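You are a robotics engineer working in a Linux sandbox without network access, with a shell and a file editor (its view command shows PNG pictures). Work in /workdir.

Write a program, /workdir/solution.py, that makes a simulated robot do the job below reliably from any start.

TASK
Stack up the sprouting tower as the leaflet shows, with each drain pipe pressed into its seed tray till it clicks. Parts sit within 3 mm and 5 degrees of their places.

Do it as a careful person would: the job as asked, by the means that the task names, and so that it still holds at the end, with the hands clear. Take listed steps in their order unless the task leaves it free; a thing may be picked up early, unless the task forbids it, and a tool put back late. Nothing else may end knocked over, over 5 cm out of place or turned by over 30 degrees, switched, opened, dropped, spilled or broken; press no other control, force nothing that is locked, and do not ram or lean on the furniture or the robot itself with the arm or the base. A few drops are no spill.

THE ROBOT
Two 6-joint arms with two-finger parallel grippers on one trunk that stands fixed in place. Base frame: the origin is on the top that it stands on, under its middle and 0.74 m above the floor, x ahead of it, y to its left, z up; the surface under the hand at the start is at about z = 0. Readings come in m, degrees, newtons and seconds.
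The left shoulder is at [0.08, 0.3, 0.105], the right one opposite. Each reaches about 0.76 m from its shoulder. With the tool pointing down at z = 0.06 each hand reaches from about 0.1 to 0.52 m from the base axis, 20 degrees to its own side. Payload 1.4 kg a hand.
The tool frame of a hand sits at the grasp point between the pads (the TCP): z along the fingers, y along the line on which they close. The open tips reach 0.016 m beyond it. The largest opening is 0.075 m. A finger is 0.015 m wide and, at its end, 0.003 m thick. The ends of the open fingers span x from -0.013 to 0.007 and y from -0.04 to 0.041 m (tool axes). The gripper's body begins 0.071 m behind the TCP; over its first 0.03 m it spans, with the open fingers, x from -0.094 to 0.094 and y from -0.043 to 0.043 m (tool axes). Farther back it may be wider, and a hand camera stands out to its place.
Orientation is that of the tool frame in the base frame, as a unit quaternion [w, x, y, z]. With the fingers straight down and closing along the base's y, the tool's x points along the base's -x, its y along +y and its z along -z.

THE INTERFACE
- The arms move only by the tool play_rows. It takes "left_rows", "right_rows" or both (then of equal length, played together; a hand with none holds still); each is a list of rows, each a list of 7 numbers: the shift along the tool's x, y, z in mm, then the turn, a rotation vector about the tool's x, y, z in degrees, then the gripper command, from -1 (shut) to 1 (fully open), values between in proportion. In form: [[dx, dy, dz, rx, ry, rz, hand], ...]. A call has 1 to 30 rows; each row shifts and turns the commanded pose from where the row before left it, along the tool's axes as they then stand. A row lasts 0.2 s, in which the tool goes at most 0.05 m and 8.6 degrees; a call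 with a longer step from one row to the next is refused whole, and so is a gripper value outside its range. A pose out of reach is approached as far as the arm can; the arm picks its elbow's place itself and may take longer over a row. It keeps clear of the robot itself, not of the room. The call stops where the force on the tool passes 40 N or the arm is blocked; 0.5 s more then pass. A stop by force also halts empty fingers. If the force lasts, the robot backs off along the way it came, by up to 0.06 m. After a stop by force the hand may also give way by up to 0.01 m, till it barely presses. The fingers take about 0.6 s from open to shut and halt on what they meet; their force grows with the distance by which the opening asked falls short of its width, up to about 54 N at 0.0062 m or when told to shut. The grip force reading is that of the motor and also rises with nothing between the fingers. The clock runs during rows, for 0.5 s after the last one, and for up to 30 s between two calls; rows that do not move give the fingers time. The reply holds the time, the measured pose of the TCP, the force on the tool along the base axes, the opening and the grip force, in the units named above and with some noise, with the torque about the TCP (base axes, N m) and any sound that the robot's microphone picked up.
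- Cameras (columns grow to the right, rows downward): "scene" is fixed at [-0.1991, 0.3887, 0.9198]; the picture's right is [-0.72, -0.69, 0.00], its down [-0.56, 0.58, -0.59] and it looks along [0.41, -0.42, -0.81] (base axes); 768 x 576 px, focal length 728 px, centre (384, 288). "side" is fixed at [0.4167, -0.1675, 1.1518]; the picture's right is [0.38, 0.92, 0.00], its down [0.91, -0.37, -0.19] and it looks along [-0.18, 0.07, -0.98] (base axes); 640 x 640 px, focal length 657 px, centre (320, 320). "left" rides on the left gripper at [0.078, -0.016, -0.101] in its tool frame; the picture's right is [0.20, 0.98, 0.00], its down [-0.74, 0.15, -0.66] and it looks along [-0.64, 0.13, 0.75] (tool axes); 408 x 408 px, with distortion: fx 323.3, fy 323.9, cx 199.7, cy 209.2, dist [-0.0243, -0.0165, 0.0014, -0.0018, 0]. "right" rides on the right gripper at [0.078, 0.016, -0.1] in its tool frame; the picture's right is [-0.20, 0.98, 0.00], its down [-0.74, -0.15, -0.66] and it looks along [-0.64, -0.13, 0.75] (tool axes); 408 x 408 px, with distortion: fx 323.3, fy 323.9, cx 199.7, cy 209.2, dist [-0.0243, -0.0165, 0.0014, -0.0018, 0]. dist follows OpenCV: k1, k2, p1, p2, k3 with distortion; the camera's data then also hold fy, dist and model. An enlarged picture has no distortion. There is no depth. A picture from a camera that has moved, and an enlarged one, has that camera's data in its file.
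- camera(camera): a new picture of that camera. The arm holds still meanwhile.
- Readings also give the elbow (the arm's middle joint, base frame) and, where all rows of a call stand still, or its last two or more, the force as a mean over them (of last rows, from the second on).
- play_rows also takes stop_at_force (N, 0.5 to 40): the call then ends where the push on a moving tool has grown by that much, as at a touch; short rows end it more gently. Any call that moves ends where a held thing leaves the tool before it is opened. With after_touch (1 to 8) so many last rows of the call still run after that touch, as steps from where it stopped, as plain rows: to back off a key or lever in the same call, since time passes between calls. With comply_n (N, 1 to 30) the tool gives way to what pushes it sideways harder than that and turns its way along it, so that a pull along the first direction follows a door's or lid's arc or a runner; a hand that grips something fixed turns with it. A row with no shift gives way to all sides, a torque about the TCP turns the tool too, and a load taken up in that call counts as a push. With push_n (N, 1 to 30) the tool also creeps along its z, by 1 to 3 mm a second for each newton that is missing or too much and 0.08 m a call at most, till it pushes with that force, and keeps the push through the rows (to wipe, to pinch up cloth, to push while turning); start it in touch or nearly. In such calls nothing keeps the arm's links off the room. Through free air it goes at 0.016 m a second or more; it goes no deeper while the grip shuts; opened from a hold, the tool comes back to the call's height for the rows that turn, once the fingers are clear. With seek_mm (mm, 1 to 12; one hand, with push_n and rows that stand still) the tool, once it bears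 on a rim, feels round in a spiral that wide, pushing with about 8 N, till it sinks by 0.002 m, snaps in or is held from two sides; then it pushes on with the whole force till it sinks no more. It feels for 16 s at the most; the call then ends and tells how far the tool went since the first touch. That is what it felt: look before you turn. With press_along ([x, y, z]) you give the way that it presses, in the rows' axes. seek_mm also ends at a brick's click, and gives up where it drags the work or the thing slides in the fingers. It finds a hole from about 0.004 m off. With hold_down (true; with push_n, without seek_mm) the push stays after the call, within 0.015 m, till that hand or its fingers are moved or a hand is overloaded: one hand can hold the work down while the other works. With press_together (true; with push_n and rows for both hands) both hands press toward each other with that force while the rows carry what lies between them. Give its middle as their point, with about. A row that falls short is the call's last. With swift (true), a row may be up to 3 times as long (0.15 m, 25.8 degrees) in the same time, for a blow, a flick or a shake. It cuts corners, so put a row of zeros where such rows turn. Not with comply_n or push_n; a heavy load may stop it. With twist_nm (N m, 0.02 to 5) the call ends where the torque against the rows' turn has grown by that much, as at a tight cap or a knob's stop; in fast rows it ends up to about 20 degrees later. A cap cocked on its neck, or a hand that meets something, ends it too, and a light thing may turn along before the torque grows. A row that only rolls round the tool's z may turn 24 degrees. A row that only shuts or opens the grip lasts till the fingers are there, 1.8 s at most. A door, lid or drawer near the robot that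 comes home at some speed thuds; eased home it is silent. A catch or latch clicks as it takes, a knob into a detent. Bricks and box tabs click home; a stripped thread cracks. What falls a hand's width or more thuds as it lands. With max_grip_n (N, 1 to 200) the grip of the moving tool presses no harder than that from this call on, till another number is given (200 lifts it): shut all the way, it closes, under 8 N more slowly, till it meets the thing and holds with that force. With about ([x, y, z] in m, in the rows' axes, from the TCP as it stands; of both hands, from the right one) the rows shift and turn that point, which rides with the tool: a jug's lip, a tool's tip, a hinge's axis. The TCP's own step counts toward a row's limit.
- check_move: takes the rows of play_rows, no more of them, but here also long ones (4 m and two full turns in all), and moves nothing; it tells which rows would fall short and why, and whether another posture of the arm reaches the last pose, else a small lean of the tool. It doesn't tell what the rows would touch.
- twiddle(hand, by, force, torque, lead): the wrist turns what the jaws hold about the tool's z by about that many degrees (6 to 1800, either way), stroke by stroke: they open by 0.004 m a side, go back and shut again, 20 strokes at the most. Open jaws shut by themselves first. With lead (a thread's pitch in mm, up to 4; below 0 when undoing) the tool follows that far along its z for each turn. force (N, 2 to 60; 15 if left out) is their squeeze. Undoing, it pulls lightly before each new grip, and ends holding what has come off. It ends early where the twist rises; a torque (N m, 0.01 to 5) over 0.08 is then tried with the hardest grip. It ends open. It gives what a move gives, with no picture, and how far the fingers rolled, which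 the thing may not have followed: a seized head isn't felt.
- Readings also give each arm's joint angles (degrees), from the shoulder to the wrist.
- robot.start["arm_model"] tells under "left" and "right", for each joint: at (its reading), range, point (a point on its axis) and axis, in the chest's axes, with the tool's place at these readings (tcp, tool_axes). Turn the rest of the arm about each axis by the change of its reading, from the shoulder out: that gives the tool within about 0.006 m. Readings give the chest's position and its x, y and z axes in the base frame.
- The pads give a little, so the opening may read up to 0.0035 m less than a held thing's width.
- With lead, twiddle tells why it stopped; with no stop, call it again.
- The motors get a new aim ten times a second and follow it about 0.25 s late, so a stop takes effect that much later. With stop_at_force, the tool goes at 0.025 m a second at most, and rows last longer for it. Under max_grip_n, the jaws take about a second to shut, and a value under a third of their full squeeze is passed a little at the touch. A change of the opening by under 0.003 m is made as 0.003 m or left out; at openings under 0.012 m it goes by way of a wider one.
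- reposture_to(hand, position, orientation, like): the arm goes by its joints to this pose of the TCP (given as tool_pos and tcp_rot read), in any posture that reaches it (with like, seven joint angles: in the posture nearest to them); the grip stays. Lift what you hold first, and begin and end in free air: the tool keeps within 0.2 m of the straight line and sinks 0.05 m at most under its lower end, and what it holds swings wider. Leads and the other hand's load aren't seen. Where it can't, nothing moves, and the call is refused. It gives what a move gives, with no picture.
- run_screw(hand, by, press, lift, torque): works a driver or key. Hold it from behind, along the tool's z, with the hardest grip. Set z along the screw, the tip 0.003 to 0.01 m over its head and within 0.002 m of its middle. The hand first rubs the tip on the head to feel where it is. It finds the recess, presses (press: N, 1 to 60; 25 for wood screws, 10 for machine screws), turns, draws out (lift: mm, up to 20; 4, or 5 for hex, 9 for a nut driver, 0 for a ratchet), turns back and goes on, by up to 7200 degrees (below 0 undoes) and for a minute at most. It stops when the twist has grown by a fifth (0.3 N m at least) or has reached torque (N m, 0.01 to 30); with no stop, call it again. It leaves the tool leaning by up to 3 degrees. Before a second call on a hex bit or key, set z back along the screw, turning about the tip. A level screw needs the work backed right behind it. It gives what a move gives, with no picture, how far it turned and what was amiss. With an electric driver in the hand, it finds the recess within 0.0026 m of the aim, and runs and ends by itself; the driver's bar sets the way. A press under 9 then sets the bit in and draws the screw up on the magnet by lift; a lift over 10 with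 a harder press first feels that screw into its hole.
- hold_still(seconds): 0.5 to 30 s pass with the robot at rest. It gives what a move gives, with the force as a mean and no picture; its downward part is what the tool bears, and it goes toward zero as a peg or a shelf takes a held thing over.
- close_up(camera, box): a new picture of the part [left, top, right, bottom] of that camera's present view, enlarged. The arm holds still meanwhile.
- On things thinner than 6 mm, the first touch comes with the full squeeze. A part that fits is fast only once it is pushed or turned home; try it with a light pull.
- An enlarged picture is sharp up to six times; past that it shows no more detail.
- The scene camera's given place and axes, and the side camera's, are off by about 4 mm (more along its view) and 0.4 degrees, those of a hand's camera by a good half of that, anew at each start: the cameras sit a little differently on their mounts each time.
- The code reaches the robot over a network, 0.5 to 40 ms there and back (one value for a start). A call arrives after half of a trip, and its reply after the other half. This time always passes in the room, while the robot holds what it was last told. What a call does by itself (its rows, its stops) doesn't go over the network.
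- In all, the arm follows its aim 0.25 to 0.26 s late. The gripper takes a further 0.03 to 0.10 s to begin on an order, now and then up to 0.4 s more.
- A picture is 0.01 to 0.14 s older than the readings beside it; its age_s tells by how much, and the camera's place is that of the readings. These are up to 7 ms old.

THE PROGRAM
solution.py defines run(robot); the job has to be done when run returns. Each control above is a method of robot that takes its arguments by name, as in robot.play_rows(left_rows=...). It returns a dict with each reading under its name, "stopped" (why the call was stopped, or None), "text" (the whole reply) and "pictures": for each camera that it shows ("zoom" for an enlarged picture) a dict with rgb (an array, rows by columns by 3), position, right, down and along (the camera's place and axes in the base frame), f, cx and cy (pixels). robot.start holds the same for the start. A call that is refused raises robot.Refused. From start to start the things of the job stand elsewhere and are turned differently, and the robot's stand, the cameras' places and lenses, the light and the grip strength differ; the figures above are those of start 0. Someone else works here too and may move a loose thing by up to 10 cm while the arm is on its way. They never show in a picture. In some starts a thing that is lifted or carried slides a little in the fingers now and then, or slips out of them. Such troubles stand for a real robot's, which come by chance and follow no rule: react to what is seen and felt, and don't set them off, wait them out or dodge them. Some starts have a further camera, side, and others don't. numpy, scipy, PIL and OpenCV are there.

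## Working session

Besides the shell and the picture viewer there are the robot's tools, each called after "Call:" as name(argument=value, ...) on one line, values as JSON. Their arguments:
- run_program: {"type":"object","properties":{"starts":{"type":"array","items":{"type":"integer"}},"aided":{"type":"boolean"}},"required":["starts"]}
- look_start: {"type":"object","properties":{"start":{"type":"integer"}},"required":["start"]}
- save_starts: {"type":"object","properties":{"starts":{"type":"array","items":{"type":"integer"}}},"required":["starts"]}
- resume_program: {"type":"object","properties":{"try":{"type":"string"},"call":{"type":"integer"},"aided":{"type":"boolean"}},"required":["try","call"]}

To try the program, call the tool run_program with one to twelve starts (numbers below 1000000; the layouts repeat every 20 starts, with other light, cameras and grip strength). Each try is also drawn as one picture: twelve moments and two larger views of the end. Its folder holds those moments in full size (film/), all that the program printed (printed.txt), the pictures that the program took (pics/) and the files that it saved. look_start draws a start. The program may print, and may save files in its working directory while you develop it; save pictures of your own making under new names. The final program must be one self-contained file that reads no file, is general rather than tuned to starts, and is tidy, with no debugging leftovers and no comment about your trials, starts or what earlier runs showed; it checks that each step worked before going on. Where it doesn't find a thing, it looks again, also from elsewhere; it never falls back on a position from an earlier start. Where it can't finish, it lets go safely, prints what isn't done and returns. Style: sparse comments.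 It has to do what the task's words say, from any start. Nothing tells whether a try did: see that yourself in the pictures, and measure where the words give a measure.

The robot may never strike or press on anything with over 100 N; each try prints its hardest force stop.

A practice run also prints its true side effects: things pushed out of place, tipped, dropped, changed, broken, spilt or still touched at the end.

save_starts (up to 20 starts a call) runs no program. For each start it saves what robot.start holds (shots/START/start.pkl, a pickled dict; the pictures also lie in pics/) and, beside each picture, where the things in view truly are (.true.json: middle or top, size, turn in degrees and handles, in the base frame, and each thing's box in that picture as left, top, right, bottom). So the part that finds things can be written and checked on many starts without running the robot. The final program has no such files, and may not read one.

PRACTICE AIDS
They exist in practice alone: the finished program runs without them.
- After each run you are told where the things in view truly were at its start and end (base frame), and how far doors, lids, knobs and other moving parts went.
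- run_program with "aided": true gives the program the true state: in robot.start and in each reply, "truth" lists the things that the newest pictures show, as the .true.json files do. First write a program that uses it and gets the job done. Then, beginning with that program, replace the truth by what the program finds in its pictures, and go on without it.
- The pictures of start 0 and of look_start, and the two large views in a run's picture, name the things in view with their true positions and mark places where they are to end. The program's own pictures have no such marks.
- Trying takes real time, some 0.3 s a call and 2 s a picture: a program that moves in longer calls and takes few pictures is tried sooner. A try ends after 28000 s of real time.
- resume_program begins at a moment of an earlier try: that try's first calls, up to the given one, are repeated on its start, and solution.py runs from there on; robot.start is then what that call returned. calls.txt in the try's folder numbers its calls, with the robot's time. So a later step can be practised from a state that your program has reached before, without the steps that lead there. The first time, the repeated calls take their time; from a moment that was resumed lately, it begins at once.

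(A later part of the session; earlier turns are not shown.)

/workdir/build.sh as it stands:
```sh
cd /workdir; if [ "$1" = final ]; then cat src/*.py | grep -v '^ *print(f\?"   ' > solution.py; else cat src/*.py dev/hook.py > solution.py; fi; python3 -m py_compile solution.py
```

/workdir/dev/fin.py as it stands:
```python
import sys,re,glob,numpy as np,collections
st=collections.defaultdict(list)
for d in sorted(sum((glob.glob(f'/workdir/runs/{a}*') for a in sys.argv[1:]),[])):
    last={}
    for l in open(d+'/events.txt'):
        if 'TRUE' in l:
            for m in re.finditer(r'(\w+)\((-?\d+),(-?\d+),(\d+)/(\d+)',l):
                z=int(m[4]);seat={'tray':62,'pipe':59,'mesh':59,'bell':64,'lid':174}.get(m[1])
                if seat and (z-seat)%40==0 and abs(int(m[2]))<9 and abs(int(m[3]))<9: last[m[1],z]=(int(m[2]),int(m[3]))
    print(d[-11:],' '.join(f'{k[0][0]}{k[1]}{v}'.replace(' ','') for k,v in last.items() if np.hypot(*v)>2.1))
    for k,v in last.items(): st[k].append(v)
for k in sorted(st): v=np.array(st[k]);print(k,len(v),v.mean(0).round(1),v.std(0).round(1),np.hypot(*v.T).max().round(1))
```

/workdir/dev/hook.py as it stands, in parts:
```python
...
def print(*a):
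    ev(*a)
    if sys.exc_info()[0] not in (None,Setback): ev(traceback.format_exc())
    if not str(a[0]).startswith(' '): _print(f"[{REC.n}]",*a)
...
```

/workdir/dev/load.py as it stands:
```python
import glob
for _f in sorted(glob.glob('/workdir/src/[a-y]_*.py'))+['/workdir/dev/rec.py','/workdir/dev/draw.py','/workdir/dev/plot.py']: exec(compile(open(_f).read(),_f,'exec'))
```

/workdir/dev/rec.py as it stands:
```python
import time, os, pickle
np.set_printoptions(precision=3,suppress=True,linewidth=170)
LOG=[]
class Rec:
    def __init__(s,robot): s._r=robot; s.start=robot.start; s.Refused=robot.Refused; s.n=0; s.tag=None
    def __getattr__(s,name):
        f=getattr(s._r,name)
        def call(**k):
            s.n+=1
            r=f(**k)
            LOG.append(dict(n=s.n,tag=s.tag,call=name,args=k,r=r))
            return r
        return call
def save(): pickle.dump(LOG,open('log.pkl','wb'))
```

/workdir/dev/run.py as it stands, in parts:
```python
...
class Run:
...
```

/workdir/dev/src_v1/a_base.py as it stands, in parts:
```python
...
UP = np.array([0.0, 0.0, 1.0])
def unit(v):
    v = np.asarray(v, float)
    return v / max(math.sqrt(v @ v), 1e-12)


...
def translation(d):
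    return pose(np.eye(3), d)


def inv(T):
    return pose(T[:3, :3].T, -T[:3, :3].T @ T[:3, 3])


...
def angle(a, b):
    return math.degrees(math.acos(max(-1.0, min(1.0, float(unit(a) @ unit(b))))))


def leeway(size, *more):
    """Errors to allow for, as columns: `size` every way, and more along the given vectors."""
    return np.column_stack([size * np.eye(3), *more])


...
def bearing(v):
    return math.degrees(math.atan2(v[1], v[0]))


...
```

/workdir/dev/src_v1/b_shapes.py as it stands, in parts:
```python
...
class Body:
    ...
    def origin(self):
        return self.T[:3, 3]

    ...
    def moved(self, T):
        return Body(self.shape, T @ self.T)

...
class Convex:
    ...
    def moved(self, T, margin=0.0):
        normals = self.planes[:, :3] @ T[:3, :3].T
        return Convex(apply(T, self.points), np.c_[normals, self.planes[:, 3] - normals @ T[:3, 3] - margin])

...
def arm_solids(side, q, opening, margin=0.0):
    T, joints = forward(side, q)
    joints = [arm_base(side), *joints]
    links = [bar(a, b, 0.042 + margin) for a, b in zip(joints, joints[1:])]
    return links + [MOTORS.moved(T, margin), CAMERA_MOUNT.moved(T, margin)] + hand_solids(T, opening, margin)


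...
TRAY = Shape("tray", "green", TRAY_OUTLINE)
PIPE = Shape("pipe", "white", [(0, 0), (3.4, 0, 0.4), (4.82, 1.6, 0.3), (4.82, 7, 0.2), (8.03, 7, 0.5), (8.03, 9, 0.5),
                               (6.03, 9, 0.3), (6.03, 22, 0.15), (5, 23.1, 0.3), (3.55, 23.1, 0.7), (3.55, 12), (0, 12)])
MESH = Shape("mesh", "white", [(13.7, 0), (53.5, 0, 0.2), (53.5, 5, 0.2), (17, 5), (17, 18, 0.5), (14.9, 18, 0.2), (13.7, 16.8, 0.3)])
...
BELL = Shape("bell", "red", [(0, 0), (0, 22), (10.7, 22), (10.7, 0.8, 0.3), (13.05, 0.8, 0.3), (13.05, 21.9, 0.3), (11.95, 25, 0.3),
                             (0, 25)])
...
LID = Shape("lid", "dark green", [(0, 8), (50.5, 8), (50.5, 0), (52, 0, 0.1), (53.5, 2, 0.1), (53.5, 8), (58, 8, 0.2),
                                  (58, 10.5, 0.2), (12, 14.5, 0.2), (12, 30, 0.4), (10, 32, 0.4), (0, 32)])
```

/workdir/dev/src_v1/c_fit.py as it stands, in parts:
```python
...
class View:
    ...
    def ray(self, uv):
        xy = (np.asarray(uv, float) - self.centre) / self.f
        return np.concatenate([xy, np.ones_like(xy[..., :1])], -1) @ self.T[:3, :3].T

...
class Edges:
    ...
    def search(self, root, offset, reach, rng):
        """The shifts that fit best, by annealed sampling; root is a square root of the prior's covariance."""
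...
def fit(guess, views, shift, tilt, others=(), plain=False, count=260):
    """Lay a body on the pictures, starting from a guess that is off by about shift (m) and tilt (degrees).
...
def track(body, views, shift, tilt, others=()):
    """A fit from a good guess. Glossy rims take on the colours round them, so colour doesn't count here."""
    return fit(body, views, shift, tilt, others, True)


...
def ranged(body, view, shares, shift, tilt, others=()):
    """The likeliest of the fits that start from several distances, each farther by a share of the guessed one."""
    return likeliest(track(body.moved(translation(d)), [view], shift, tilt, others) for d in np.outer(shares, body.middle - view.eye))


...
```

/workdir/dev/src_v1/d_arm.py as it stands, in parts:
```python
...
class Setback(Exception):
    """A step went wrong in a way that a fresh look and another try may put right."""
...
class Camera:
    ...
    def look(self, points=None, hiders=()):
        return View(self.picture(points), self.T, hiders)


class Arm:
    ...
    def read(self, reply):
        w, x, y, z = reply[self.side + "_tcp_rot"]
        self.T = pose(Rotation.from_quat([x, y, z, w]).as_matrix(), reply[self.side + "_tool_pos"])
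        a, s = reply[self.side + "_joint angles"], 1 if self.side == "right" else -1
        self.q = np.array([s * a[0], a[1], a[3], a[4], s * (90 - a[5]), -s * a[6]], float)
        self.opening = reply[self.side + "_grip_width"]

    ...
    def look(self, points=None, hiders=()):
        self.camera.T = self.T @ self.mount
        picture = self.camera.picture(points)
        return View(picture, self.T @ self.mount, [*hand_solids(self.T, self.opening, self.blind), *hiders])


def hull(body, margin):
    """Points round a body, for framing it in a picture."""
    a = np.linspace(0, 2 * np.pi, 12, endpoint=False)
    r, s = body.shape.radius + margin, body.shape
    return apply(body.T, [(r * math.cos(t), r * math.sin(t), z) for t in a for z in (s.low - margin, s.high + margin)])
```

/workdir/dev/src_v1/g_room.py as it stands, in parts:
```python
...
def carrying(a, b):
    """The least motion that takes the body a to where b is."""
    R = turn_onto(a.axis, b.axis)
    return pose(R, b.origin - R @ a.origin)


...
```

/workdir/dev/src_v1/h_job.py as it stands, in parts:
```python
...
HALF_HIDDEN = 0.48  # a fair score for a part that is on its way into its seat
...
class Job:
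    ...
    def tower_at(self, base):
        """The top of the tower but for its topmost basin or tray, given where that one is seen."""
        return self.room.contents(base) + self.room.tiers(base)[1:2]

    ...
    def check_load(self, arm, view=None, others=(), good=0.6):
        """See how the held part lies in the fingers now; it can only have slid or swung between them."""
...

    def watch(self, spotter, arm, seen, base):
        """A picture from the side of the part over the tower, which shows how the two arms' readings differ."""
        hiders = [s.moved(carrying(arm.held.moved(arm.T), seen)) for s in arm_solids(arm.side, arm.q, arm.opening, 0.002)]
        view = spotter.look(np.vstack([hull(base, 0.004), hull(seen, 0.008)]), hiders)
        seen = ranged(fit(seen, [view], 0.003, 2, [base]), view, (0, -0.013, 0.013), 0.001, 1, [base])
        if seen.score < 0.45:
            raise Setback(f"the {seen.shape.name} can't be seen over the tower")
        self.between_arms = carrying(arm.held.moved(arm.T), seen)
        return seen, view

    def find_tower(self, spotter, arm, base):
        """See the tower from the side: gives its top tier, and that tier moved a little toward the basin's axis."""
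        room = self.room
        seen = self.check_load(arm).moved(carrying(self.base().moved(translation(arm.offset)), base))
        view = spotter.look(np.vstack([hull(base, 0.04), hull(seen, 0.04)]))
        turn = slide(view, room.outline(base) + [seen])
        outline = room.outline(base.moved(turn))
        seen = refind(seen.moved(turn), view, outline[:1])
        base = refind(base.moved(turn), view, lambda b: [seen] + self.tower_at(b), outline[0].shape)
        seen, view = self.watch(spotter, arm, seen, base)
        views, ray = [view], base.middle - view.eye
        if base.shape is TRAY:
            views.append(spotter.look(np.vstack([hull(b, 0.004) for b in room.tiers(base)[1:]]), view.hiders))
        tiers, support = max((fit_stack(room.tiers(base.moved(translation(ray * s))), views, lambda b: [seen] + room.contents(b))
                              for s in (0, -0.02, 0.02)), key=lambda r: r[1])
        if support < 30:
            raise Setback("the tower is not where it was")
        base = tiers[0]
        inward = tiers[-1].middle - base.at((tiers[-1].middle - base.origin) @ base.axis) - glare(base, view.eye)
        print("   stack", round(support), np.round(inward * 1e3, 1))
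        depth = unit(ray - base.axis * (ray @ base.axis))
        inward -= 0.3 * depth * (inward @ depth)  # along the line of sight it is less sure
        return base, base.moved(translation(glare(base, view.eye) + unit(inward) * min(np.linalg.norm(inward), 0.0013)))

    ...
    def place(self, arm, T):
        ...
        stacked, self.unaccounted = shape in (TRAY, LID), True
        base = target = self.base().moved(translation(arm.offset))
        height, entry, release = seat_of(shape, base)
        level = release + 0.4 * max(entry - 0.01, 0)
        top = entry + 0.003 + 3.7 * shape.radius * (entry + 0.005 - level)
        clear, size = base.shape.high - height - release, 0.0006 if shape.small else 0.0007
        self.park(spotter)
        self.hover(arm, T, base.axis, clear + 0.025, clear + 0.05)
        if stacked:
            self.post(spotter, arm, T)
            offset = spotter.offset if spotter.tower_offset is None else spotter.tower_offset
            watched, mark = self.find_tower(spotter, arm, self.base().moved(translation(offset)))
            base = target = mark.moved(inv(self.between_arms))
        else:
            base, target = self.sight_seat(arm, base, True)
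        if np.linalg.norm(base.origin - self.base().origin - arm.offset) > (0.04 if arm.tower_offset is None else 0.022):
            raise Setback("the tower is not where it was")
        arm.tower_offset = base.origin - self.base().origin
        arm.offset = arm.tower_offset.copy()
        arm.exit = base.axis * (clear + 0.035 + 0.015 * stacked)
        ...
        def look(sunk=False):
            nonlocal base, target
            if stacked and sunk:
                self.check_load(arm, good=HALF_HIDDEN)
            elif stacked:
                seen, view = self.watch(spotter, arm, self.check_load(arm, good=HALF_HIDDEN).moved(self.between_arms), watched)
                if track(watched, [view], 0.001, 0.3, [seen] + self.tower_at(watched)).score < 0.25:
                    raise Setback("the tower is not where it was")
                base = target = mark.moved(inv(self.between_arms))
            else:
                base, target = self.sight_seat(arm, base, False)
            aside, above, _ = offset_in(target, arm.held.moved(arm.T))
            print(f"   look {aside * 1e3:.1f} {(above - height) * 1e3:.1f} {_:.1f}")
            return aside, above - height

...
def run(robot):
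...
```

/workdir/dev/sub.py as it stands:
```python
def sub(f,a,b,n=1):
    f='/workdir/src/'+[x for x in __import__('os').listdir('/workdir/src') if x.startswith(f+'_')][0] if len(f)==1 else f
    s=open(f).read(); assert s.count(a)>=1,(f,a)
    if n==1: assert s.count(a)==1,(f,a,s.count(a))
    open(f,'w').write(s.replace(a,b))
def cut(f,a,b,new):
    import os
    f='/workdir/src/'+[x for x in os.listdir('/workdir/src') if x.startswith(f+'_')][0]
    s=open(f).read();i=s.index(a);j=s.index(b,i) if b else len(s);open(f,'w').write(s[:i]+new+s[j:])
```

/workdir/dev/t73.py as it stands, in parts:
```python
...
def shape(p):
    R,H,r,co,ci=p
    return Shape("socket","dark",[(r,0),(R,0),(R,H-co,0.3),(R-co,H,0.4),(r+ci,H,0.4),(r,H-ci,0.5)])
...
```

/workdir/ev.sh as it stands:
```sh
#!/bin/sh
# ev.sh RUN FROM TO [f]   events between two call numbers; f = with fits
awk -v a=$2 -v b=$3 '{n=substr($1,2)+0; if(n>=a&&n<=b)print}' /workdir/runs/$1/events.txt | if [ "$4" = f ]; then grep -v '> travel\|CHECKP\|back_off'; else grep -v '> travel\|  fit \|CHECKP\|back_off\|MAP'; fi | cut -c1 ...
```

```bash
cd /workdir; python3 dev/fin.py 026 027; cat dev/run.py
```

```text
26_start121 l214(-1,4)
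26_start122 
26_start126 t182(2,-1) l214(3,-2)
26_start130 t62(2,1) p59(2,1) t182(-5,3)
26_start131 t182(-4,3) m179(1,2)
26_start132 m59(-1,2) m139(1,2) t142(1,2) p139(1,2) b144(1,2) l174(1,2)
26_start133 t182(3,-5)
26_start135 m59(-1,-2)
26_start136 m99(2,2) t102(2,2) p99(2,2) m139(2,3) t142(3,2) p139(3,2) m179(3,2) b144(3,3) l174(2,2)
26_start137 m179(-2,2)
26_start138 m139(-1,-2)
26_start139 t182(-1,3)
27_start140 
27_start142 m59(-1,-2) b64(-1,-2) l174(-2,-1)
27_start143 m179(-1,-2)
27_start144 m99(2,2)
27_start145 
27_start147 
27_start148 l174(1,-2)
27_start149 t182(-6,-1)
27_start150 m99(2,1) t142(2,-1) t182(-4,2) p139(2,-1) l214(2,3) l174(3,-1)
27_start155 
27_start162 m139(-2,-1) t182(-5,-4) b144(-2,-1)
27_start182 t102(-3,1) p99(-3,1) m99(-2,2) b104(-3,2) t142(-3,1) p139(-3,1) m139(-3,1) b144(-3,0) l214(-6,-3)
('bell', 64) 24 [-0.1 -0.4] [0.9 0.8] 2.2
('bell', 104) 24 [-0.2  0.2] [1.  0.9] 3.6
('bell', 144) 22 [0.  0.1] [1.2 1.1] 4.2
('lid', 174) 22 [0.2 0. ] [1.1 1. ] 3.2
('lid', 214) 4 [-0.5  0.5] [3.5 3. ] 6.7
('mesh', 59) 24 [-0.1 -0.1] [0.8 1. ] 2.2
('mesh', 99) 24 [0.1 0.5] [1.1 0.9] 2.8
('mesh', 139) 22 [-0.2  0.3] [1.2 1.2] 3.6
('mesh', 179) 13 [ 0.  -0.3] [1.2 1.4] 3.6
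('pipe', 59) 24 [ 0.  -0.2] [0.9 0.7] 2.2
('pipe', 99) 24 [0.  0.2] [1.  0.8] 3.2
('pipe', 139) 22 [0.1 0.2] [1.2 1. ] 3.6
('tray', 62) 24 [ 0.  -0.2] [0.9 0.7] 2.2
('tray', 102) 24 [0.  0.2] [1.  0.8] 3.2
('tray', 142) 23 [0.1 0.2] [1.2 1. ] 3.6
('tray', 182) 8 [-2.5  0. ] [3.2 3. ] 6.4
exec(open('/workdir/dev/load.py').read())
import json,re,sys
from PIL import Image
SHAPES={s.name:s for s in (BASIN,TRAY,PIPE,MESH,BELL,LID,SOCKET,HUB,*STACKS)}
class FakeRobot:
    Refused=RuntimeError
class U(pickle.Unpickler):
    def persistent_load(s,p):
        return FakeRobot() if p[0]=='robot' else SHAPES[p[1]] if p[0]=='shape' else globals()[p[1]] if p[0]=='class' else HOLDS[SHAPES[p[1]]][p[2]]
class Run:
    def __init__(s,name):
        s.dir=glob.glob(f'/workdir/runs/{name}')[0]
        calls=[int(l.split()[0]) for l in open(s.dir+'/calls.txt') if 'close_up' in l]
        files=sorted(glob.glob(s.dir+'/pics/*_zoom.png'),key=lambda f:int(os.path.basename(f).split('_')[0]))
        s.file=dict(zip(calls[len(calls)-len(files):],files))
        s.log=pickle.load(open(s.dir+'/log.pkl','rb'))
        if os.path.exists(s.dir+'/fits.pkl'): s.views,s.fits=U(open(s.dir+'/fits.pkl','rb')).load()
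    def state(s,n): return U(open(f'{s.dir}/state/{n}.pkl','rb')).load()
    def pic(s,n):
        p=json.load(open(s.file[n][:-3]+'json'));p['rgb']=np.array(Image.open(s.file[n]).convert('RGB'));return p
    def reply(s,n): return [e for e in s.log if e['n']<=n][-1]['r']
    def view(s,n):
        T,hiders=s.views[n];return View(s.pic(n),T,hiders)
    def hand_view(s,n,arm,blind=None):
        p=s.pic(n);arm.read(s.reply(n));arm.T=camera_pose(p)@inv(arm.given_mount)
        return View(p,arm.T@arm.mount,hand_solids(arm.T,arm.opening,arm.blind if blind is None else blind))
def wire(view,solids,im,scale=2,col=(0,255,255)):
    for c in solids:
        uv=view.project(c.points[view.depth(c.points)>0.02])*scale
        if len(uv)>2: cv2.polylines(im,[cv2.convexHull(np.clip(uv,-9000,9000).astype(np.int32))],True,col,1,cv2.LINE_AA)
    return im
def bright(view,g=0.6):
    return cv2.resize((255*(view.rgb[:,:,::-1]/255)**g).astype(np.uint8),None,fx=2,fy=2,interpolation=cv2.INTER_CUBIC)
def joints(R,side,a,b):
    for e in R.log:
        if a<=e['n']<=b and (side+'_rows' in e['args'] or e['args'].get('hand')==side):
            r=e['r']; rows=np.array(e['args'].get(side+'_rows',[[0]*7]))
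            print(e['n'],len(rows),np.round(rows[:,:6].sum(0),1),np.round(np.array(r[side+'_tool_pos'])*1e3,1),np.round(np.array(r[side+'_joint angles'])[[0,1,3,4,5,6]],1),r[side+'_ft_force'],r[side+'_grip_width'])
```

```bash
cd /workdir; cat > dev/drift.py <<'E'
import sys,re,glob,numpy as np,collections
rows=[];shift=collections.defaultdict(list);placed=collections.defaultdict(list)
for d in sorted(sum((glob.glob(f'/workdir/runs/{a}*') for a in sys.argv[1:]),[])):
    cur={};step=None;inw=None;prev={}
    for l in open(d+'/events.txt'):
        if '   stack' in l: inw=np.array([float(x) for x in re.search(r'\[([^\[\]]*)\]\s*$',l)[1].split()])[:2]
        if 'TRUE' in l:
            for m in re.finditer(r'(\w+)\((-?\d+),(-?\d+),(\d+)/(\d+)',l):
                z=int(m[4])
                if (m[1]=='tray' and z in (62,102,142) or m[1]=='lid' and z==174) and m[5]=='0' and abs(int(m[2]))<9 and abs(int(m[3]))<9: cur[z]=np.array((int(m[2]),int(m[3])))
        m=re.search(r'\]    inspect (\w+)',l)
        if m:
            for z in cur:
                if z in prev: shift[m[1],max(prev)-z].append(cur[z]-prev[z])
                else:
                    below=prev.get(z-40 if z<170 else 142,np.zeros(2))
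                    placed[z].append(np.r_[cur[z],below,inw])
            prev=dict(cur)
for k in sorted(shift):
    v=np.array(shift[k]);print(k,len(v),v.mean(0).round(2),np.sqrt((v**2).mean(0)).round(2),(np.hypot(*v.T)>1.5).sum())
for z in sorted(placed):
    v=np.array(placed[z]);print(z,len(v),'abs',v[:,:2].mean(0).round(2),v[:,:2].std(0).round(2),'below',v[:,2:4].std(0).round(2),'inward err',(v[:,4:]+v[:,2:4]).mean(0).round(2),(v[:,4:]+v[:,2:4]).std(0).round(2))
    if z>62:
        for k in (0,1): print('    slope new~below',np.polyfit(v[:,2+k],v[:,k],1).round(2),' inward~below',np.polyfit(v[:,2+k],v[:,4+k],1).round(2))
E
python3 dev/drift.py 024 025 026 027
```

```text
('bell', 0) 138 [-0.02 -0.01] [0.26 0.09] 1
('bell', 40) 90 [-0.02  0.01] [0.21 0.11] 1
('bell', 80) 43 [-0.05  0.02] [0.3  0.15] 1
('lid', 0) 43 [0.02 0.  ] [0.26 0.3 ] 0
('lid', 40) 43 [0. 0.] [0. 0.] 0
('lid', 80) 43 [0. 0.] [0. 0.] 0
('mesh', 0) 138 [0.05 0.01] [0.26 0.12] 1
('mesh', 40) 90 [0. 0.] [0. 0.] 0
('mesh', 80) 43 [0. 0.] [0. 0.] 0
('pipe', 0) 138 [-0.01  0.09] [0.48 0.5 ] 1
('pipe', 40) 91 [0.02 0.  ] [0.21 0.  ] 0
('pipe', 80) 44 [ 0.   -0.02] [0.   0.15] 0
('tray', 0) 93 [0.1  0.01] [0.56 0.4 ] 4
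('tray', 40) 46 [0.09 0.  ] [0.42 0.29] 1
62 48 abs [-0.02 -0.23] [0.69 0.74] below [0. 0.] inward err [0. 0.] [0. 0.]
102 47 abs [-0.11  0.06] [0.66 0.76] below [0.76 0.77] inward err [-0.06  0.16] [0.52 0.9 ]
    slope new~below [ 0.37 -0.11]  inward~below [-0.72 -0.07]
    slope new~below [0.52 0.14]  inward~below [-0.87  0.18]
142 46 abs [ 0.11 -0.02] [1.24 0.99] below [0.87 0.89] inward err [-0.35 -0.02] [0.82 0.78]
    slope new~below [0.79 0.21]  inward~below [-0.52 -0.29]
    slope new~below [ 0.47 -0.07]  inward~below [-0.55 -0.07]
174 43 abs [0.16 0.12] [1.36 1.04] below [1.53 1.19] inward err [ 0.16 -0.08] [0.78 0.89]
    slope new~below [0.77 0.07]  inward~below [-0.68  0.12]
    slope new~below [0.56 0.04]  inward~below [-0.48 -0.15]
```

```bash
cd /workdir; cat dev/load.py; cat > dev/stackerr.py <<'E'
exec(open('/workdir/dev/run.py').read())
rows=[]
for d in sorted(sum((glob.glob(f'/workdir/runs/{a}*') for a in sys.argv[1:]),[])):
    R=Run(os.path.basename(d));cur={}
    for l in open(d+'/events.txt'):
        if '   stack' in l:
            n=int(l[1:].split()[0]);inw=np.array([float(x) for x in re.search(r'\[([^\[\]]*)\]\s*$',l)[1].split()])[:2]
            F=[f for f in R.fits if f['caller']=='stack' and f['n'][-1]==n]
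            k=len(F)//3
            if k<2: continue
            z=22+40*(k-1)
            if z not in cur: continue
            eye=R.views[n][0][:3,3];ray=F[0]['out'].middle-eye;dep=unit(ray*[1,1,0])[:2];lat=np.array([-dep[1],dep[0]])
            rows.append((k-1,bearing(ray),90-angle(-ray,UP),np.linalg.norm(ray),cur[z]@lat,cur[z]@dep,-inw@lat,-inw@dep))
        if 'TRUE' in l:
            for m in re.finditer(r'tray\((-?\d+),(-?\d+),(\d+)/0',l):
                if int(m[3]) in (62,102,142) and abs(int(m[1]))<9 and abs(int(m[2]))<9: cur[int(m[3])]=np.array((int(m[1]),int(m[2])))
A=np.array(rows)
for k in (1,2,3):
    v=A[A[:,0]==k];print(k,len(v),'bearing',np.percentile(v[:,1],[5,25,50,75,95]).round(),'rise',v[:,2].mean().round(),'dist',v[:,3].mean().round(2))
    for name,t,e in (('lat',4,6),('dep',5,7)): print('   ',name,'true',v[:,t].mean().round(2),v[:,t].std().round(2),'est sd',v[:,e].std().round(2),'err',(v[:,e]-v[:,t]).mean().round(2),(v[:,e]-v[:,t]).std().round(2),'true~est',np.polyfit(v[:,e],v[:,t],1).round(2))
E
python3 dev/stackerr.py 024 025 026 027
```

```text
import glob
for _f in sorted(glob.glob('/workdir/src/[a-y]_*.py'))+['/workdir/dev/rec.py','/workdir/dev/draw.py','/workdir/dev/plot.py']: exec(compile(open(_f).read(),_f,'exec'))
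1 47 bearing [-113. -103.  -90.  -59.  -28.] rise 29.0 dist 0.36
    lat true 0.11 0.79 est sd 0.63 err 0.07 0.37 true~est [ 1.12 -0.09]
    dep true 0.19 0.72 est sd 1.13 err 0.21 0.96 true~est [0.34 0.06]
2 46 bearing [-115. -101.  -64.  -42.  -20.] rise 30.0 dist 0.35
    lat true 0.19 1.16 est sd 0.89 err 0.09 0.43 true~est [ 1.23 -0.15]
    dep true 0.13 0.76 est sd 0.76 err -0.04 0.83 true~est [0.4  0.09]
3 43 bearing [-78. -61. -46. -38. -24.] rise 31.0 dist 0.33
    lat true 0.12 1.54 est sd 1.25 err -0.05 0.59 true~est [1.15 0.03]
    dep true 0.11 1.18 est sd 0.79 err -0.23 1.02 true~est [0.79 0.2 ]
```

```bash
cd /workdir; cat > dev/placeerr.py <<'E'
exec(open('/workdir/dev/run.py').read())
rows=[]
for d in sorted(sum((glob.glob(f'/workdir/runs/{a}*') for a in sys.argv[1:]),[])):
    R=Run(os.path.basename(d));cur={22:np.zeros(2)};P=None
    for l in open(d+'/events.txt'):
        if '> place' in l: side=l.split()[4]
        if '   stack' in l:
            n=int(l[1:].split()[0]);inw=np.array([float(x) for x in re.search(r'\[([^\[\]]*)\]\s*$',l)[1].split()])[:2]
            F=[f for f in R.fits if f['caller']=='stack' and f['n'][-1]==n]
            k=len(F)//3;z=22+40*(k-1)
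            if z not in cur: P=None;continue
            eye=R.views[n][0][:3,3];ray=F[0]['out'].middle-eye;dep=unit(ray*[1,1,0])[:2];lat=np.array([-dep[1],dep[0]])
            inw=inw-0.3*dep*(inw@dep);inw=inw*min(1,1.3/max(np.linalg.norm(inw),1e-9))
            P=dict(k=k,z=z,M=np.array([lat,dep]),below=cur[z].copy(),inw=inw,name=d[-12:],n=n,looks=0)
        if P and '   look' in l: P['look']=[float(x) for x in l.split()[3:6]];P['looks']+=1
        if 'TRUE' in l:
            for m in re.finditer(r'(tray|lid)\((-?\d+),(-?\d+),(\d+)/(\d+)',l):
                z=int(m[4]);p=np.array((int(m[2]),int(m[3])))
                if np.abs(p).max()>8: continue
                if m[1]=='lid': z+=8
                if z in (62,102,142,182) and m[5]=='0': cur[z]=p
        if P and re.search(r'\]    inspect (tray|lid)',l):
            if P['z']+40 in cur:
                M=P['M'];after=cur[P['z']+40];mark=P['below']+P['inw']
                rows.append((P['k'],*M@(after-mark),*M@(cur[P['z']]-P['below']),*M@P['inw'],*P['look'],side=='left',P['looks']))
                if np.linalg.norm(after-mark)>1.7: print(P['name'],P['n'],side,'k',P['k'],'below',P['below'],'->',cur[P['z']],'inw',P['inw'].round(1),'after',after,'err lat/dep',(M@(after-mark)).round(1),'look',P['look'],P['looks'])
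            P=None
A=np.array(rows)
for k in (1,2,3,4):
    v=A[A[:,0]==k];print(k,len(v),'err lat,dep mean',v[:,1:3].mean(0).round(2),'sd',v[:,1:3].std(0).round(2),'below moved',v[:,3:5].std(0).round(2),'inw',v[:,5:7].std(0).round(2),'look',v[:,7:10].mean(0).round(2),'left',v[:,10].sum(),'slope on inw',[np.polyfit(v[:,5+j],v[:,1+j],1)[0].round(2) for j in (0,1)] if k>1 else '')
E
python3 dev/placeerr.py 024 025 026 027
```

```text
/024_start38 352 right k 2 below [0 0] -> [0 0] inw [ 0.1 -0.4] after [-1  1] err lat/dep [-0.8 -1.6] look [0.8, 1.8, 0.9] 4
/024_start38 623 left k 3 below [-1  1] -> [ 0 -1] inw [ 0.5 -1.2] after [ 0 -2] err lat/dep [-0.9 -1.7] look [0.3, 1.0, 0.7] 6
/024_start39 345 right k 2 below [ 0 -1] -> [ 0 -1] inw [0.3 1.3] after [-1 -1] err lat/dep [-0.9  1.5] look [0.5, 1.5, 0.3] 4
/024_start68 721 right k 3 below [-2 -1] -> [-2 -1] inw [0.7 1.1] after [-3 -1] err lat/dep [-2.  -0.6] look [0.8, 0.8, 0.3] 4
/024_start68 1091 right k 4 below [-3  0] -> [-3  0] inw [1.3 0.1] after [-4  0] err lat/dep [-2.3  0.2] look [0.4, 1.1, 0.5] 4
025_start100 97 right k 1 below [0. 0.] -> [0. 0.] inw [0. 0.] after [ 0 -2] err lat/dep [0.3 2. ] look [0.9, 1.4, 0.3] 4
025_start103 881 right k 4 below [ 0 -1] -> [0 0] inw [-0.1  0.2] after [0 1] err lat/dep [ 1.4 -1.1] look [0.2, 1.9, 0.5] 3
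025_start107 350 right k 2 below [ 0 -1] -> [ 0 -1] inw [0.2 1.3] after [-1 -1] err lat/dep [-1.2  1.3] look [0.2, 0.8, 0.4] 4
/025_start94 521 right k 2 below [1 1] -> [1 1] inw [-1.2 -0.4] after [1 2] err lat/dep [ 1.8 -0.3] look [0.4, 2.3, 0.4] 3
/025_start94 1189 right k 4 below [3 2] -> [3 2] inw [-1.2 -0.6] after [3 3] err lat/dep [ 1.8 -0.9] look [0.0, 2.4, 1.0] 4
026_start132 617 right k 3 below [0 1] -> [0 1] inw [-0.1 -1. ] after [1 2] err lat/dep [ 2.2 -0.7] look [0.6, 2.1, 0.2] 4
026_start136 585 right k 3 below [0 0] -> [2 2] inw [-0.3  0.4] after [3 2] err lat/dep [ 3.  -2.1] look [0.8, 1.4, 0.9] 6
026_start137 603 right k 3 below [0 2] -> [0 2] inw [-1.  -0.5] after [0 0] err lat/dep [-0.1  1.8] look [0.2, 2.2, 0.7] 4
027_start142 1026 right k 4 below [-1  0] -> [-1  0] inw [0.6 0.3] after [-2 -1] err lat/dep [-2.  -0.6] look [0.2, 1.1, 0.4] 3
027_start147 358 right k 2 below [-1 -1] -> [-1 -1] inw [0.3 1.1] after [ 1 -1] err lat/dep [0.1 2. ] look [0.5, 1.6, 0.2] 3
027_start147 679 right k 3 below [ 1 -1] -> [0 0] inw [-0.9  0.3] after [0 1] err lat/dep [-0.4 -1.7] look [0.3, 0.6, 0.3] 5
027_start149 360 right k 2 below [0 0] -> [0 0] inw [0.2 1.1] after [ 0 -1] err lat/dep [0.1 2.1] look [0.2, 1.2, 0.3] 5
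027_start149 650 right k 3 below [-1 -1] -> [ 0 -1] inw [0.6 1. ] after [ 1 -1] err lat/dep [0.6 1.6] look [0.5, 1.4, 0.1] 3
027_start182 765 right k 3 below [-2  0] -> [-3  1] inw [1.  0.8] after [-4  1] err lat/dep [-3.   0.1] look [0.9, 1.9, 0.2] 5
027_start182 1064 right k 4 below [-4  2] -> [-3  1] inw [1.2 0.6] after [-2  0] err lat/dep [-1.3  2.4] look [0.9, 2.5, 0.5] 4
1 47 err lat,dep mean [-0.06  0.25] sd [0.69 0.72] below moved [0. 0.] inw [0. 0.] look [0.61 1.54 0.6 ] left 0.0 slope on inw 
2 47 err lat,dep mean [-0.02  0.09] sd [0.7  0.92] below moved [0.07 0.13] inw [0.6 0.7] look [0.44 1.45 0.5 ] left 0.0 slope on inw [np.float64(-0.41), np.float64(-0.77)]
3 46 err lat,dep mean [ 0.09 -0.06] sd [0.99 0.81] below moved [0.43 0.55] inw [0.7  0.47] look [0.52 1.4  0.58] left 1.0 slope on inw [np.float64(-0.53), np.float64(0.1)]
4 43 err lat,dep mean [ 0.12 -0.03] sd [0.85 0.77] below moved [0.28 0.29] inw [0.8  0.49] look [0.41 1.6  0.62] left 0.0 slope on inw [np.float64(-0.48), np.float64(-0.18)]
```

```bash
cd /workdir; W=170 ./ev.sh 027_start142 1020 1052 f | cut -c1-170
```

```text
[1020 1084s]     TRUE lid(-4,-3,210/5)
[1023 1089s]      fit check_load lid 0.73 n146 d0.23 moved [ 0.2 -0.1  0.9] 1.4
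[1024 1089s]      fit refind lid 0.62 n247 moved [  9.8 -10.2  -8.4] 1.9
[1024 1089s]      fit refind tray 0.54 n193 moved [ 7.4 -4.7 -8.5] 3.2
[1025 1089s]      fit watch lid 0.70 n189 d0.67 moved [-0.1  0.2  0.2] 0.1
[1025 1089s]      fit ranged lid 0.77 n189 d0.56 moved [-0.1  0.   0. ] 0.0
[1025 1089s]      fit ranged lid 0.70 n190 d0.62 moved [ 1.6 -1.2 -1.1] 0.3
[1025 1089s]      fit ranged lid 0.70 n188 d0.60 moved [-1.8  1.4  1.2] 0.3
[1026 1089s]    stack 116 [ 0.7  0.2 -0. ]
[1027 1092s]     TRUE lid(-4,0,196/5)
[1028 1092s]      fit check_load lid 0.78 n146 d0.22 moved [-0.  -0.1  0.1] 0.1
[1029 1092s]      fit watch lid 0.62 n193 d0.69 moved [-2.   0.7 -0. ] 0.1
[1029 1092s]      fit ranged lid 0.77 n193 d0.56 moved [-0.1  0.1  0.1] 0.0
[1029 1092s]      fit ranged lid 0.72 n194 d0.61 moved [ 1.6 -1.1 -1.1] 0.4
[1029 1092s]      fit ranged lid 0.70 n192 d0.60 moved [-1.9  1.4  1.3] 0.3
[1029 1092s]      fit look tray 0.51 n163 d0.61 moved [-0.1  0.1  0.1] 0.2
[1029 1092s]    look 1.9 21.4 4.8
[1030 1094s]     TRUE lid(-1,0,189/4)
[1031 1094s]      fit check_load lid 0.76 n146 d0.23 moved [-0.1 -0.1  0. ] 0.1
[1032 1094s]      fit watch lid 0.65 n189 d0.67 moved [-0.1 -0.6 -0.4] 0.0
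[1032 1094s]      fit ranged lid 0.80 n189 d0.54 moved [-0.  0.  0.] 0.0
[1032 1094s]      fit ranged lid 0.73 n189 d0.61 moved [ 1.8 -1.2 -1.3] 0.3
[1032 1094s]      fit ranged lid 0.72 n189 d0.58 moved [-2.   1.4  1.4] 0.3
[1032 1094s]      fit look tray 0.57 n157 d0.64 moved [-0.1  0.1 -0. ] 0.1
[1032 1094s]    look 0.9 14.3 3.5
[1033 1094s]     TRUE lid(0,0,187/3)
[1034 1095s]     TRUE lid(0,1,186/3)
[1035 1096s]     TRUE lid(0,0,186/3)
[1036 1097s]     TRUE lid(-1,0,186/3)
[1037 1098s]     TRUE lid(-2,-1,185/2)
[1039 1099s]     TRUE lid(-1,0,181/2)
[1042 1101s]     TRUE lid(-2,0,181/2)
[1043 1102s]     TRUE lid(-2,0,181/1)
[1044 1103s]     TRUE lid(-2,0,180/1)
[1045 1103s]     TRUE lid(-1,1,178/1)
[1046 1104s]     TRUE lid(-1,1,177/1)
[1047 1105s]     TRUE lid(-1,0,176/0)
[1048 1106s]     TRUE lid(-2,0,174/0)
[1051 1107s]      fit check_load lid 0.82 n146 d0.22 moved [ 0.1  0.2 -0.1] 0.1
[1051 1107s]    look 0.2 1.1 0.4
[1052 1108s]     TRUE lid(-2,-1,174/0)
```

```bash
cd /workdir; cat > dev/descent.py <<'E'
exec(open('/workdir/dev/run.py').read())
rows=[]
for d in sorted(sum((glob.glob(f'/workdir/runs/{a}*') for a in sys.argv[1:]),[])):
    R=Run(os.path.basename(d));F=R.fits
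    for i,f in enumerate(F):
        if f['caller']=='inspect' and f['out'].shape in (TRAY,LID) and F[i-1]['caller']=='inspect' and F[i-1]['n']==f['n'] and (i+1==len(F) or F[i+1]['caller']!='inspect' or F[i+1]['out'].shape not in (PIPE,MESH,BELL)):
            seen,base=f['out'],F[i-1]['out']
            j=i-2
            if F[j]['caller']=='inspect': continue
            while F[j]['caller']!='within' and F[j]['caller']!='check_load': j-=1
            B=F[j]['out'];k=j
            while F[k]['caller']!='look': k-=1
            W=F[k]['out'];W0=F[k]['guess'];As=max((g['out'] for g in F[k-3:k]),key=lambda b:b.support)
            Ah=[g for g in F[:k] if g['caller']=='check_load'][-1]['out']
            if k>j-1 or As.shape is not seen.shape: continue
            btw=carrying(Ah,As);pred=B.moved(btw)
            eye=R.views[f['n'][0]][0][:3,3];ax=W0.axis;ray=W0.middle-eye;dep=unit(ray-ax*(ray@ax));lat=np.cross(ax,dep);M=np.array([lat,dep,ax])
            e=M@((seen.origin-base.origin)-(pred.origin-W.origin))*1e3
            ah=inv(btw)[:3,:3]@ax;drop=(Ah.origin-B.origin)@ah*1e3
            Mh=M@btw[:3,:3]
            rows.append((int(d.split('/')[-1][:3])*1000+int(d.split('start')[1]),round(W0.origin[2]/0.04),*e,*(Mh[:2]@UP*drop),drop,seen.score,*(M@(base.origin-W.origin)*1e3)[:2],*(M@(As.origin-W0.origin)*1e3)[:2],angle(B.axis,ah)))
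A=np.array(rows);np.save('/tmp/descent.npy',A)
print(len(A),'err lat dep z',A[:,2:5].mean(0).round(2),A[:,2:5].std(0).round(2),'vertical drift pred sd',A[:,5:7].std(0).round(2),A[:,5:7].mean(0).round(2))
for j in (0,1): print('slope',np.polyfit(A[:,5+j],A[:,2+j],1).round(2),np.corrcoef(A[:,5+j],A[:,2+j])[0,1].round(2))
for r in A[-48:]: print(r.round(1))
E
python3 dev/descent.py 024 025 026 027 2>&1 | cut -c1-160
```

```text
184 err lat dep z [ 0.05 -0.38 -1.64] [0.76 0.7  0.85] vertical drift pred sd [0.38 0.35] [-0.03  0.01]
slope [0.94 0.07] 0.46
slope [ 0.5  -0.38] 0.25
[27140.      0.      0.2    -1.5    -0.5     0.      0.     11.9     0.7    -0.2     0.3    -0.      0.1     0.9]
[27140.      1.      0.4     0.1    -2.5    -0.1    -0.1    11.      0.7    -0.3    -0.4     0.3     1.      0.2]
[27140.      2.     -0.1    -1.7    -1.4    -0.1    -0.1    11.9     0.7    -0.3     0.2     0.7    -0.1     0.2]
[27140.      3.      0.8     0.     -1.4     0.1    -0.2    12.      0.7     0.5     0.2     0.1     1.2     0.5]
[27142.      0.     -0.7    -0.5    -1.7    -0.7     0.2    11.2     0.6    -0.1     0.      0.3    -0.1     0.5]
[27142.      1.     -0.5    -0.1     1.3    -0.5     0.4    11.8     0.6     0.     -0.2     0.8    -0.9     0.3]
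[27142.      2.     -1.1    -1.     -2.2    -0.4     0.5    12.1     0.7     0.1    -0.1     0.8     1.      0.6]
[27142.      3.     -0.8    -1.2    -1.7    -0.6    -0.3    13.2     0.8     0.      0.4     1.4     1.5     0.4]
[27143.      0.     -0.1    -0.8    -2.2    -0.2    -0.1    12.2     0.6    -0.      0.3    -0.1     0.      0.6]
[27143.      1.     -0.      0.     -2.6    -0.2     0.1     9.8     0.6    -0.2    -0.3     0.7     0.8     0.7]
[27143.      2.     -0.7    -0.7    -3.5    -0.2    -0.     10.9     0.7    -0.2     0.3     0.6     1.6     0.7]
[27143.      3.     -0.5     0.6    -2.8    -0.2    -0.1    10.2     0.8     0.8    -0.4     0.6     0.7     0.6]
[27144.      0.      0.1     0.2    -1.3     0.5     0.8    12.2     0.8     0.2     0.2    -0.4    -0.2     0.9]
[27144.      1.      0.1    -0.5    -1.      0.8     0.2    12.3     0.6     0.2    -0.2    -1.6    -0.3     0.4]
[27144.      2.      0.3    -0.9    -3.5     0.3     0.5     9.8     0.7    -0.5     0.2    -1.9     0.2     0.4]
[27144.      3.      0.1    -0.1    -1.4     0.      0.6    11.      0.8     0.      0.2    -0.2     1.6     0.4]
[27145.      0.      0.3    -0.5    -2.8     0.3     0.3    11.4     0.8    -0.      0.5    -0.2     0.5     2.8]
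[27145.      1.      0.2    -0.1    -1.1     0.6     0.2    12.5     0.6     0.      0.2    -0.1    -0.9     0.9]
[27145.      2.     -0.2    -0.9    -2.9     0.1     0.4    10.5     0.7    -0.2     0.1     0.2    -0.4     0.3]
[27145.      3.      0.5    -0.6    -2.8     0.2     0.6    12.9     0.7    -0.1     0.5     0.      0.7     0.6]
[27147.      1.     -0.2    -0.5    -0.2    -0.2    -0.2    12.3     0.8     0.1     0.6    -0.      0.3     0.2]
[27147.      2.     -0.3    -0.7    -1.2    -0.2    -0.1    11.3     0.7     0.4    -0.1     0.5     0.4     0.2]
[27147.      3.      0.7    -0.1    -1.2    -0.3     0.3    12.8     0.6    -0.7    -0.2    -1.7     1.      0.3]
[27147.      3.      0.1    -0.6    -1.1    -0.3    -0.1    12.8     0.7     0.3     0.1    -0.4     0.4     0.5]
[27148.      0.      1.3    -0.3    -2.1    -0.5    -0.2    10.7     0.7    -0.2     0.6    -0.2    -0.2     0.5]
[27148.      1.     -0.9     0.2    -2.     -0.5     0.5    13.3     0.5    -0.3    -0.5     0.2     0.6     0.2]
[27148.      2.     -0.     -0.9    -0.8    -0.4    -0.7    12.8     0.6    -0.1    -0.1     0.3     1.2     0.8]
[27148.      3.      0.5     0.1    -2.2    -0.6     0.     11.1     0.7     0.2    -0.      0.5     1.2     0.8]
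[27149.      0.      0.5    -0.8    -1.9    -0.5     0.2     9.9     0.7     0.2     0.2    -0.3    -0.1     0.4]
[27149.      1.     -0.4     0.9    -1.1    -0.5     0.3    12.5     0.7     0.1    -0.     -0.2    -0.8     0.3]
[27149.      2.     -0.5    -0.1    -2.4    -0.4    -0.1    11.7     0.7     0.8     0.1     1.6     0.2     0.1]
[27149.      3.      0.3    -0.1    -0.9    -0.2    -0.6    12.3     0.8     0.3    -0.2    -0.      0.7     0.3]
[27150.      0.     -0.3    -0.6    -1.7    -0.2    -0.3    10.9     0.7     0.      0.2     0.3     0.4     1.1]
[27150.      1.      0.4    -0.6    -2.3     0.1    -0.4    11.4     0.7    -0.3    -0.1     0.2     0.2     0.2]
[27150.      2.     -0.2    -1.     -2.2     0.2    -0.4    11.6     0.7     0.4     0.2    -0.8     0.3     1.1]
[27150.      3.      0.2     0.3    -2.8     0.3    -0.5    10.8     0.7    -0.6    -0.2     0.2     0.7     0.8]
[27155.      0.     -0.2    -0.8    -1.     -0.3    -0.5    12.1     0.7    -0.      0.4    -0.2    -0.1     0.6]
[27155.      1.     -0.5    -1.4    -2.4    -0.1    -0.4    10.8     0.6     0.3    -0.5     0.3     0.3     1.1]
[27155.      3.      0.3    -1.1    -1.7     0.3    -0.4    11.3     0.6     0.2     0.2    -0.7     0.7     0.6]
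[27155.      4.      0.7    -0.7    -1.2     0.4    -0.4    12.5     0.8     0.1    -0.1    -0.8     1.4     0.7]
[27162.      0.     -0.5    -0.1    -0.6    -0.2     0.6    12.9     0.7    -0.2     0.3     0.     -0.      1.1]
[27162.      1.     -0.9    -0.9    -1.6    -0.5     0.4    11.2     0.7    -0.      0.1     0.5    -0.2     0.6]
[27162.      2.     -0.3    -0.9    -1.3    -0.2     0.4    11.5     0.7     0.7    -0.1     0.5     1.5     0.9]
[27162.      3.     -0.6     0.8    -2.5    -0.5     0.2    10.9     0.8     0.3    -0.3     0.1     1.2     1. ]
[27182.      0.      0.      0.8    -1.1    -0.4     0.3    11.7     0.8     0.1     0.3     0.1    -0.7     0.3]
[27182.      1.     -0.9    -0.8    -3.     -0.5     0.5    10.9     0.7     0.5     0.2    -0.2    -0.8     0.7]
[27182.      2.     -2.5     0.7    -2.8    -0.3     0.6    11.      0.7    -1.1    -0.5     0.7    -0.9     0.2]
[27182.      3.     -0.4     0.2    -3.1    -0.6    -0.1    11.      0.8     0.7    -0.4     2.1     1.      0.5]
```

```bash
cd /workdir; cat > /tmp/e.py <<'E'
import sys; sys.path.insert(0,'/workdir/dev')
from sub import *
sub('h','''    def watch(self, spotter, arm, seen, base):
        """A picture from the side of the part over the tower, which shows how the two arms' readings differ."""
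        hiders = [s.moved(carrying(arm.held.moved(arm.T), seen)) for s in arm_solids(arm.side, arm.q, arm.opening, 0.002)]
        view = spotter.look(np.vstack([hull(base, 0.004), hull(seen, 0.008)]), hiders)
        seen = ranged(fit(seen, [view], 0.003, 2, [base]), view, (0, -0.013, 0.013), 0.001, 1, [base])
        if seen.score < 0.45:
            raise Setback(f"the {seen.shape.name} can't be seen over the tower")
''','''    def watch(self, spotter, arm, seen, base, sunk=False):
        """A picture from the side of the part over the tower, which shows how the two arms' readings differ."""
        hiders = [s.moved(carrying(arm.held.moved(arm.T), seen)) for s in arm_solids(arm.side, arm.q, arm.opening, 0.002)]
        view = spotter.look(np.vstack([hull(base, 0.004), hull(seen, 0.008)]), hiders)
        if sunk:  # with its foot hidden, only its sideways place shows well
            across = unit(np.cross(base.axis, seen.middle - view.eye))
            now = track(seen, [view], leeway(0.0005, across * 0.001), 0.4, [base])
            print(f"   sunk {now.score:.2f} {(now.middle - seen.middle) @ across * 1e3:.1f}")
            seen = seen.moved(translation(across * ((now.middle - seen.middle) @ across) * (now.score > 0.45)))
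        else:
            seen = ranged(fit(seen, [view], 0.003, 2, [base]), view, (0, -0.013, 0.013), 0.001, 1, [base])
            if seen.score < 0.45:
                raise Setback(f"the {seen.shape.name} can't be seen over the tower")
''')
sub('h','''            if stacked and sunk:
                self.check_load(arm, good=HALF_HIDDEN)
            elif stacked:
                seen, view = self.watch(spotter, arm, self.check_load(arm, good=HALF_HIDDEN).moved(self.between_arms), watched)
                if track(watched, [view], 0.001, 0.3, [seen] + self.tower_at(watched)).score < 0.25:
''','''            if stacked:
                seen, view = self.watch(spotter, arm, self.check_load(arm, good=HALF_HIDDEN).moved(self.between_arms), watched, sunk)
                if not sunk and track(watched, [view], 0.001, 0.3, [seen] + self.tower_at(watched)).score < 0.25:
''')
sub('h','''        inward -= 0.3 * depth * (inward @ depth)  # along the line of sight it is less sure
''','''        inward = 1.15 * inward - 0.6 * depth * (inward @ depth)  # the fit understates it, and is unsure along the line of sight
''')
E
python3 /tmp/e.py; sh build.sh; sed -i 's/inw=inw-0.3\*dep\*(inw@dep)/inw=(inw-0.3*dep*(inw@dep) if d.split("\/")[-1]<"029" else 1.15*inw-0.6*dep*(inw@dep))/' dev/placeerr.py
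```

```text
(no output)
```

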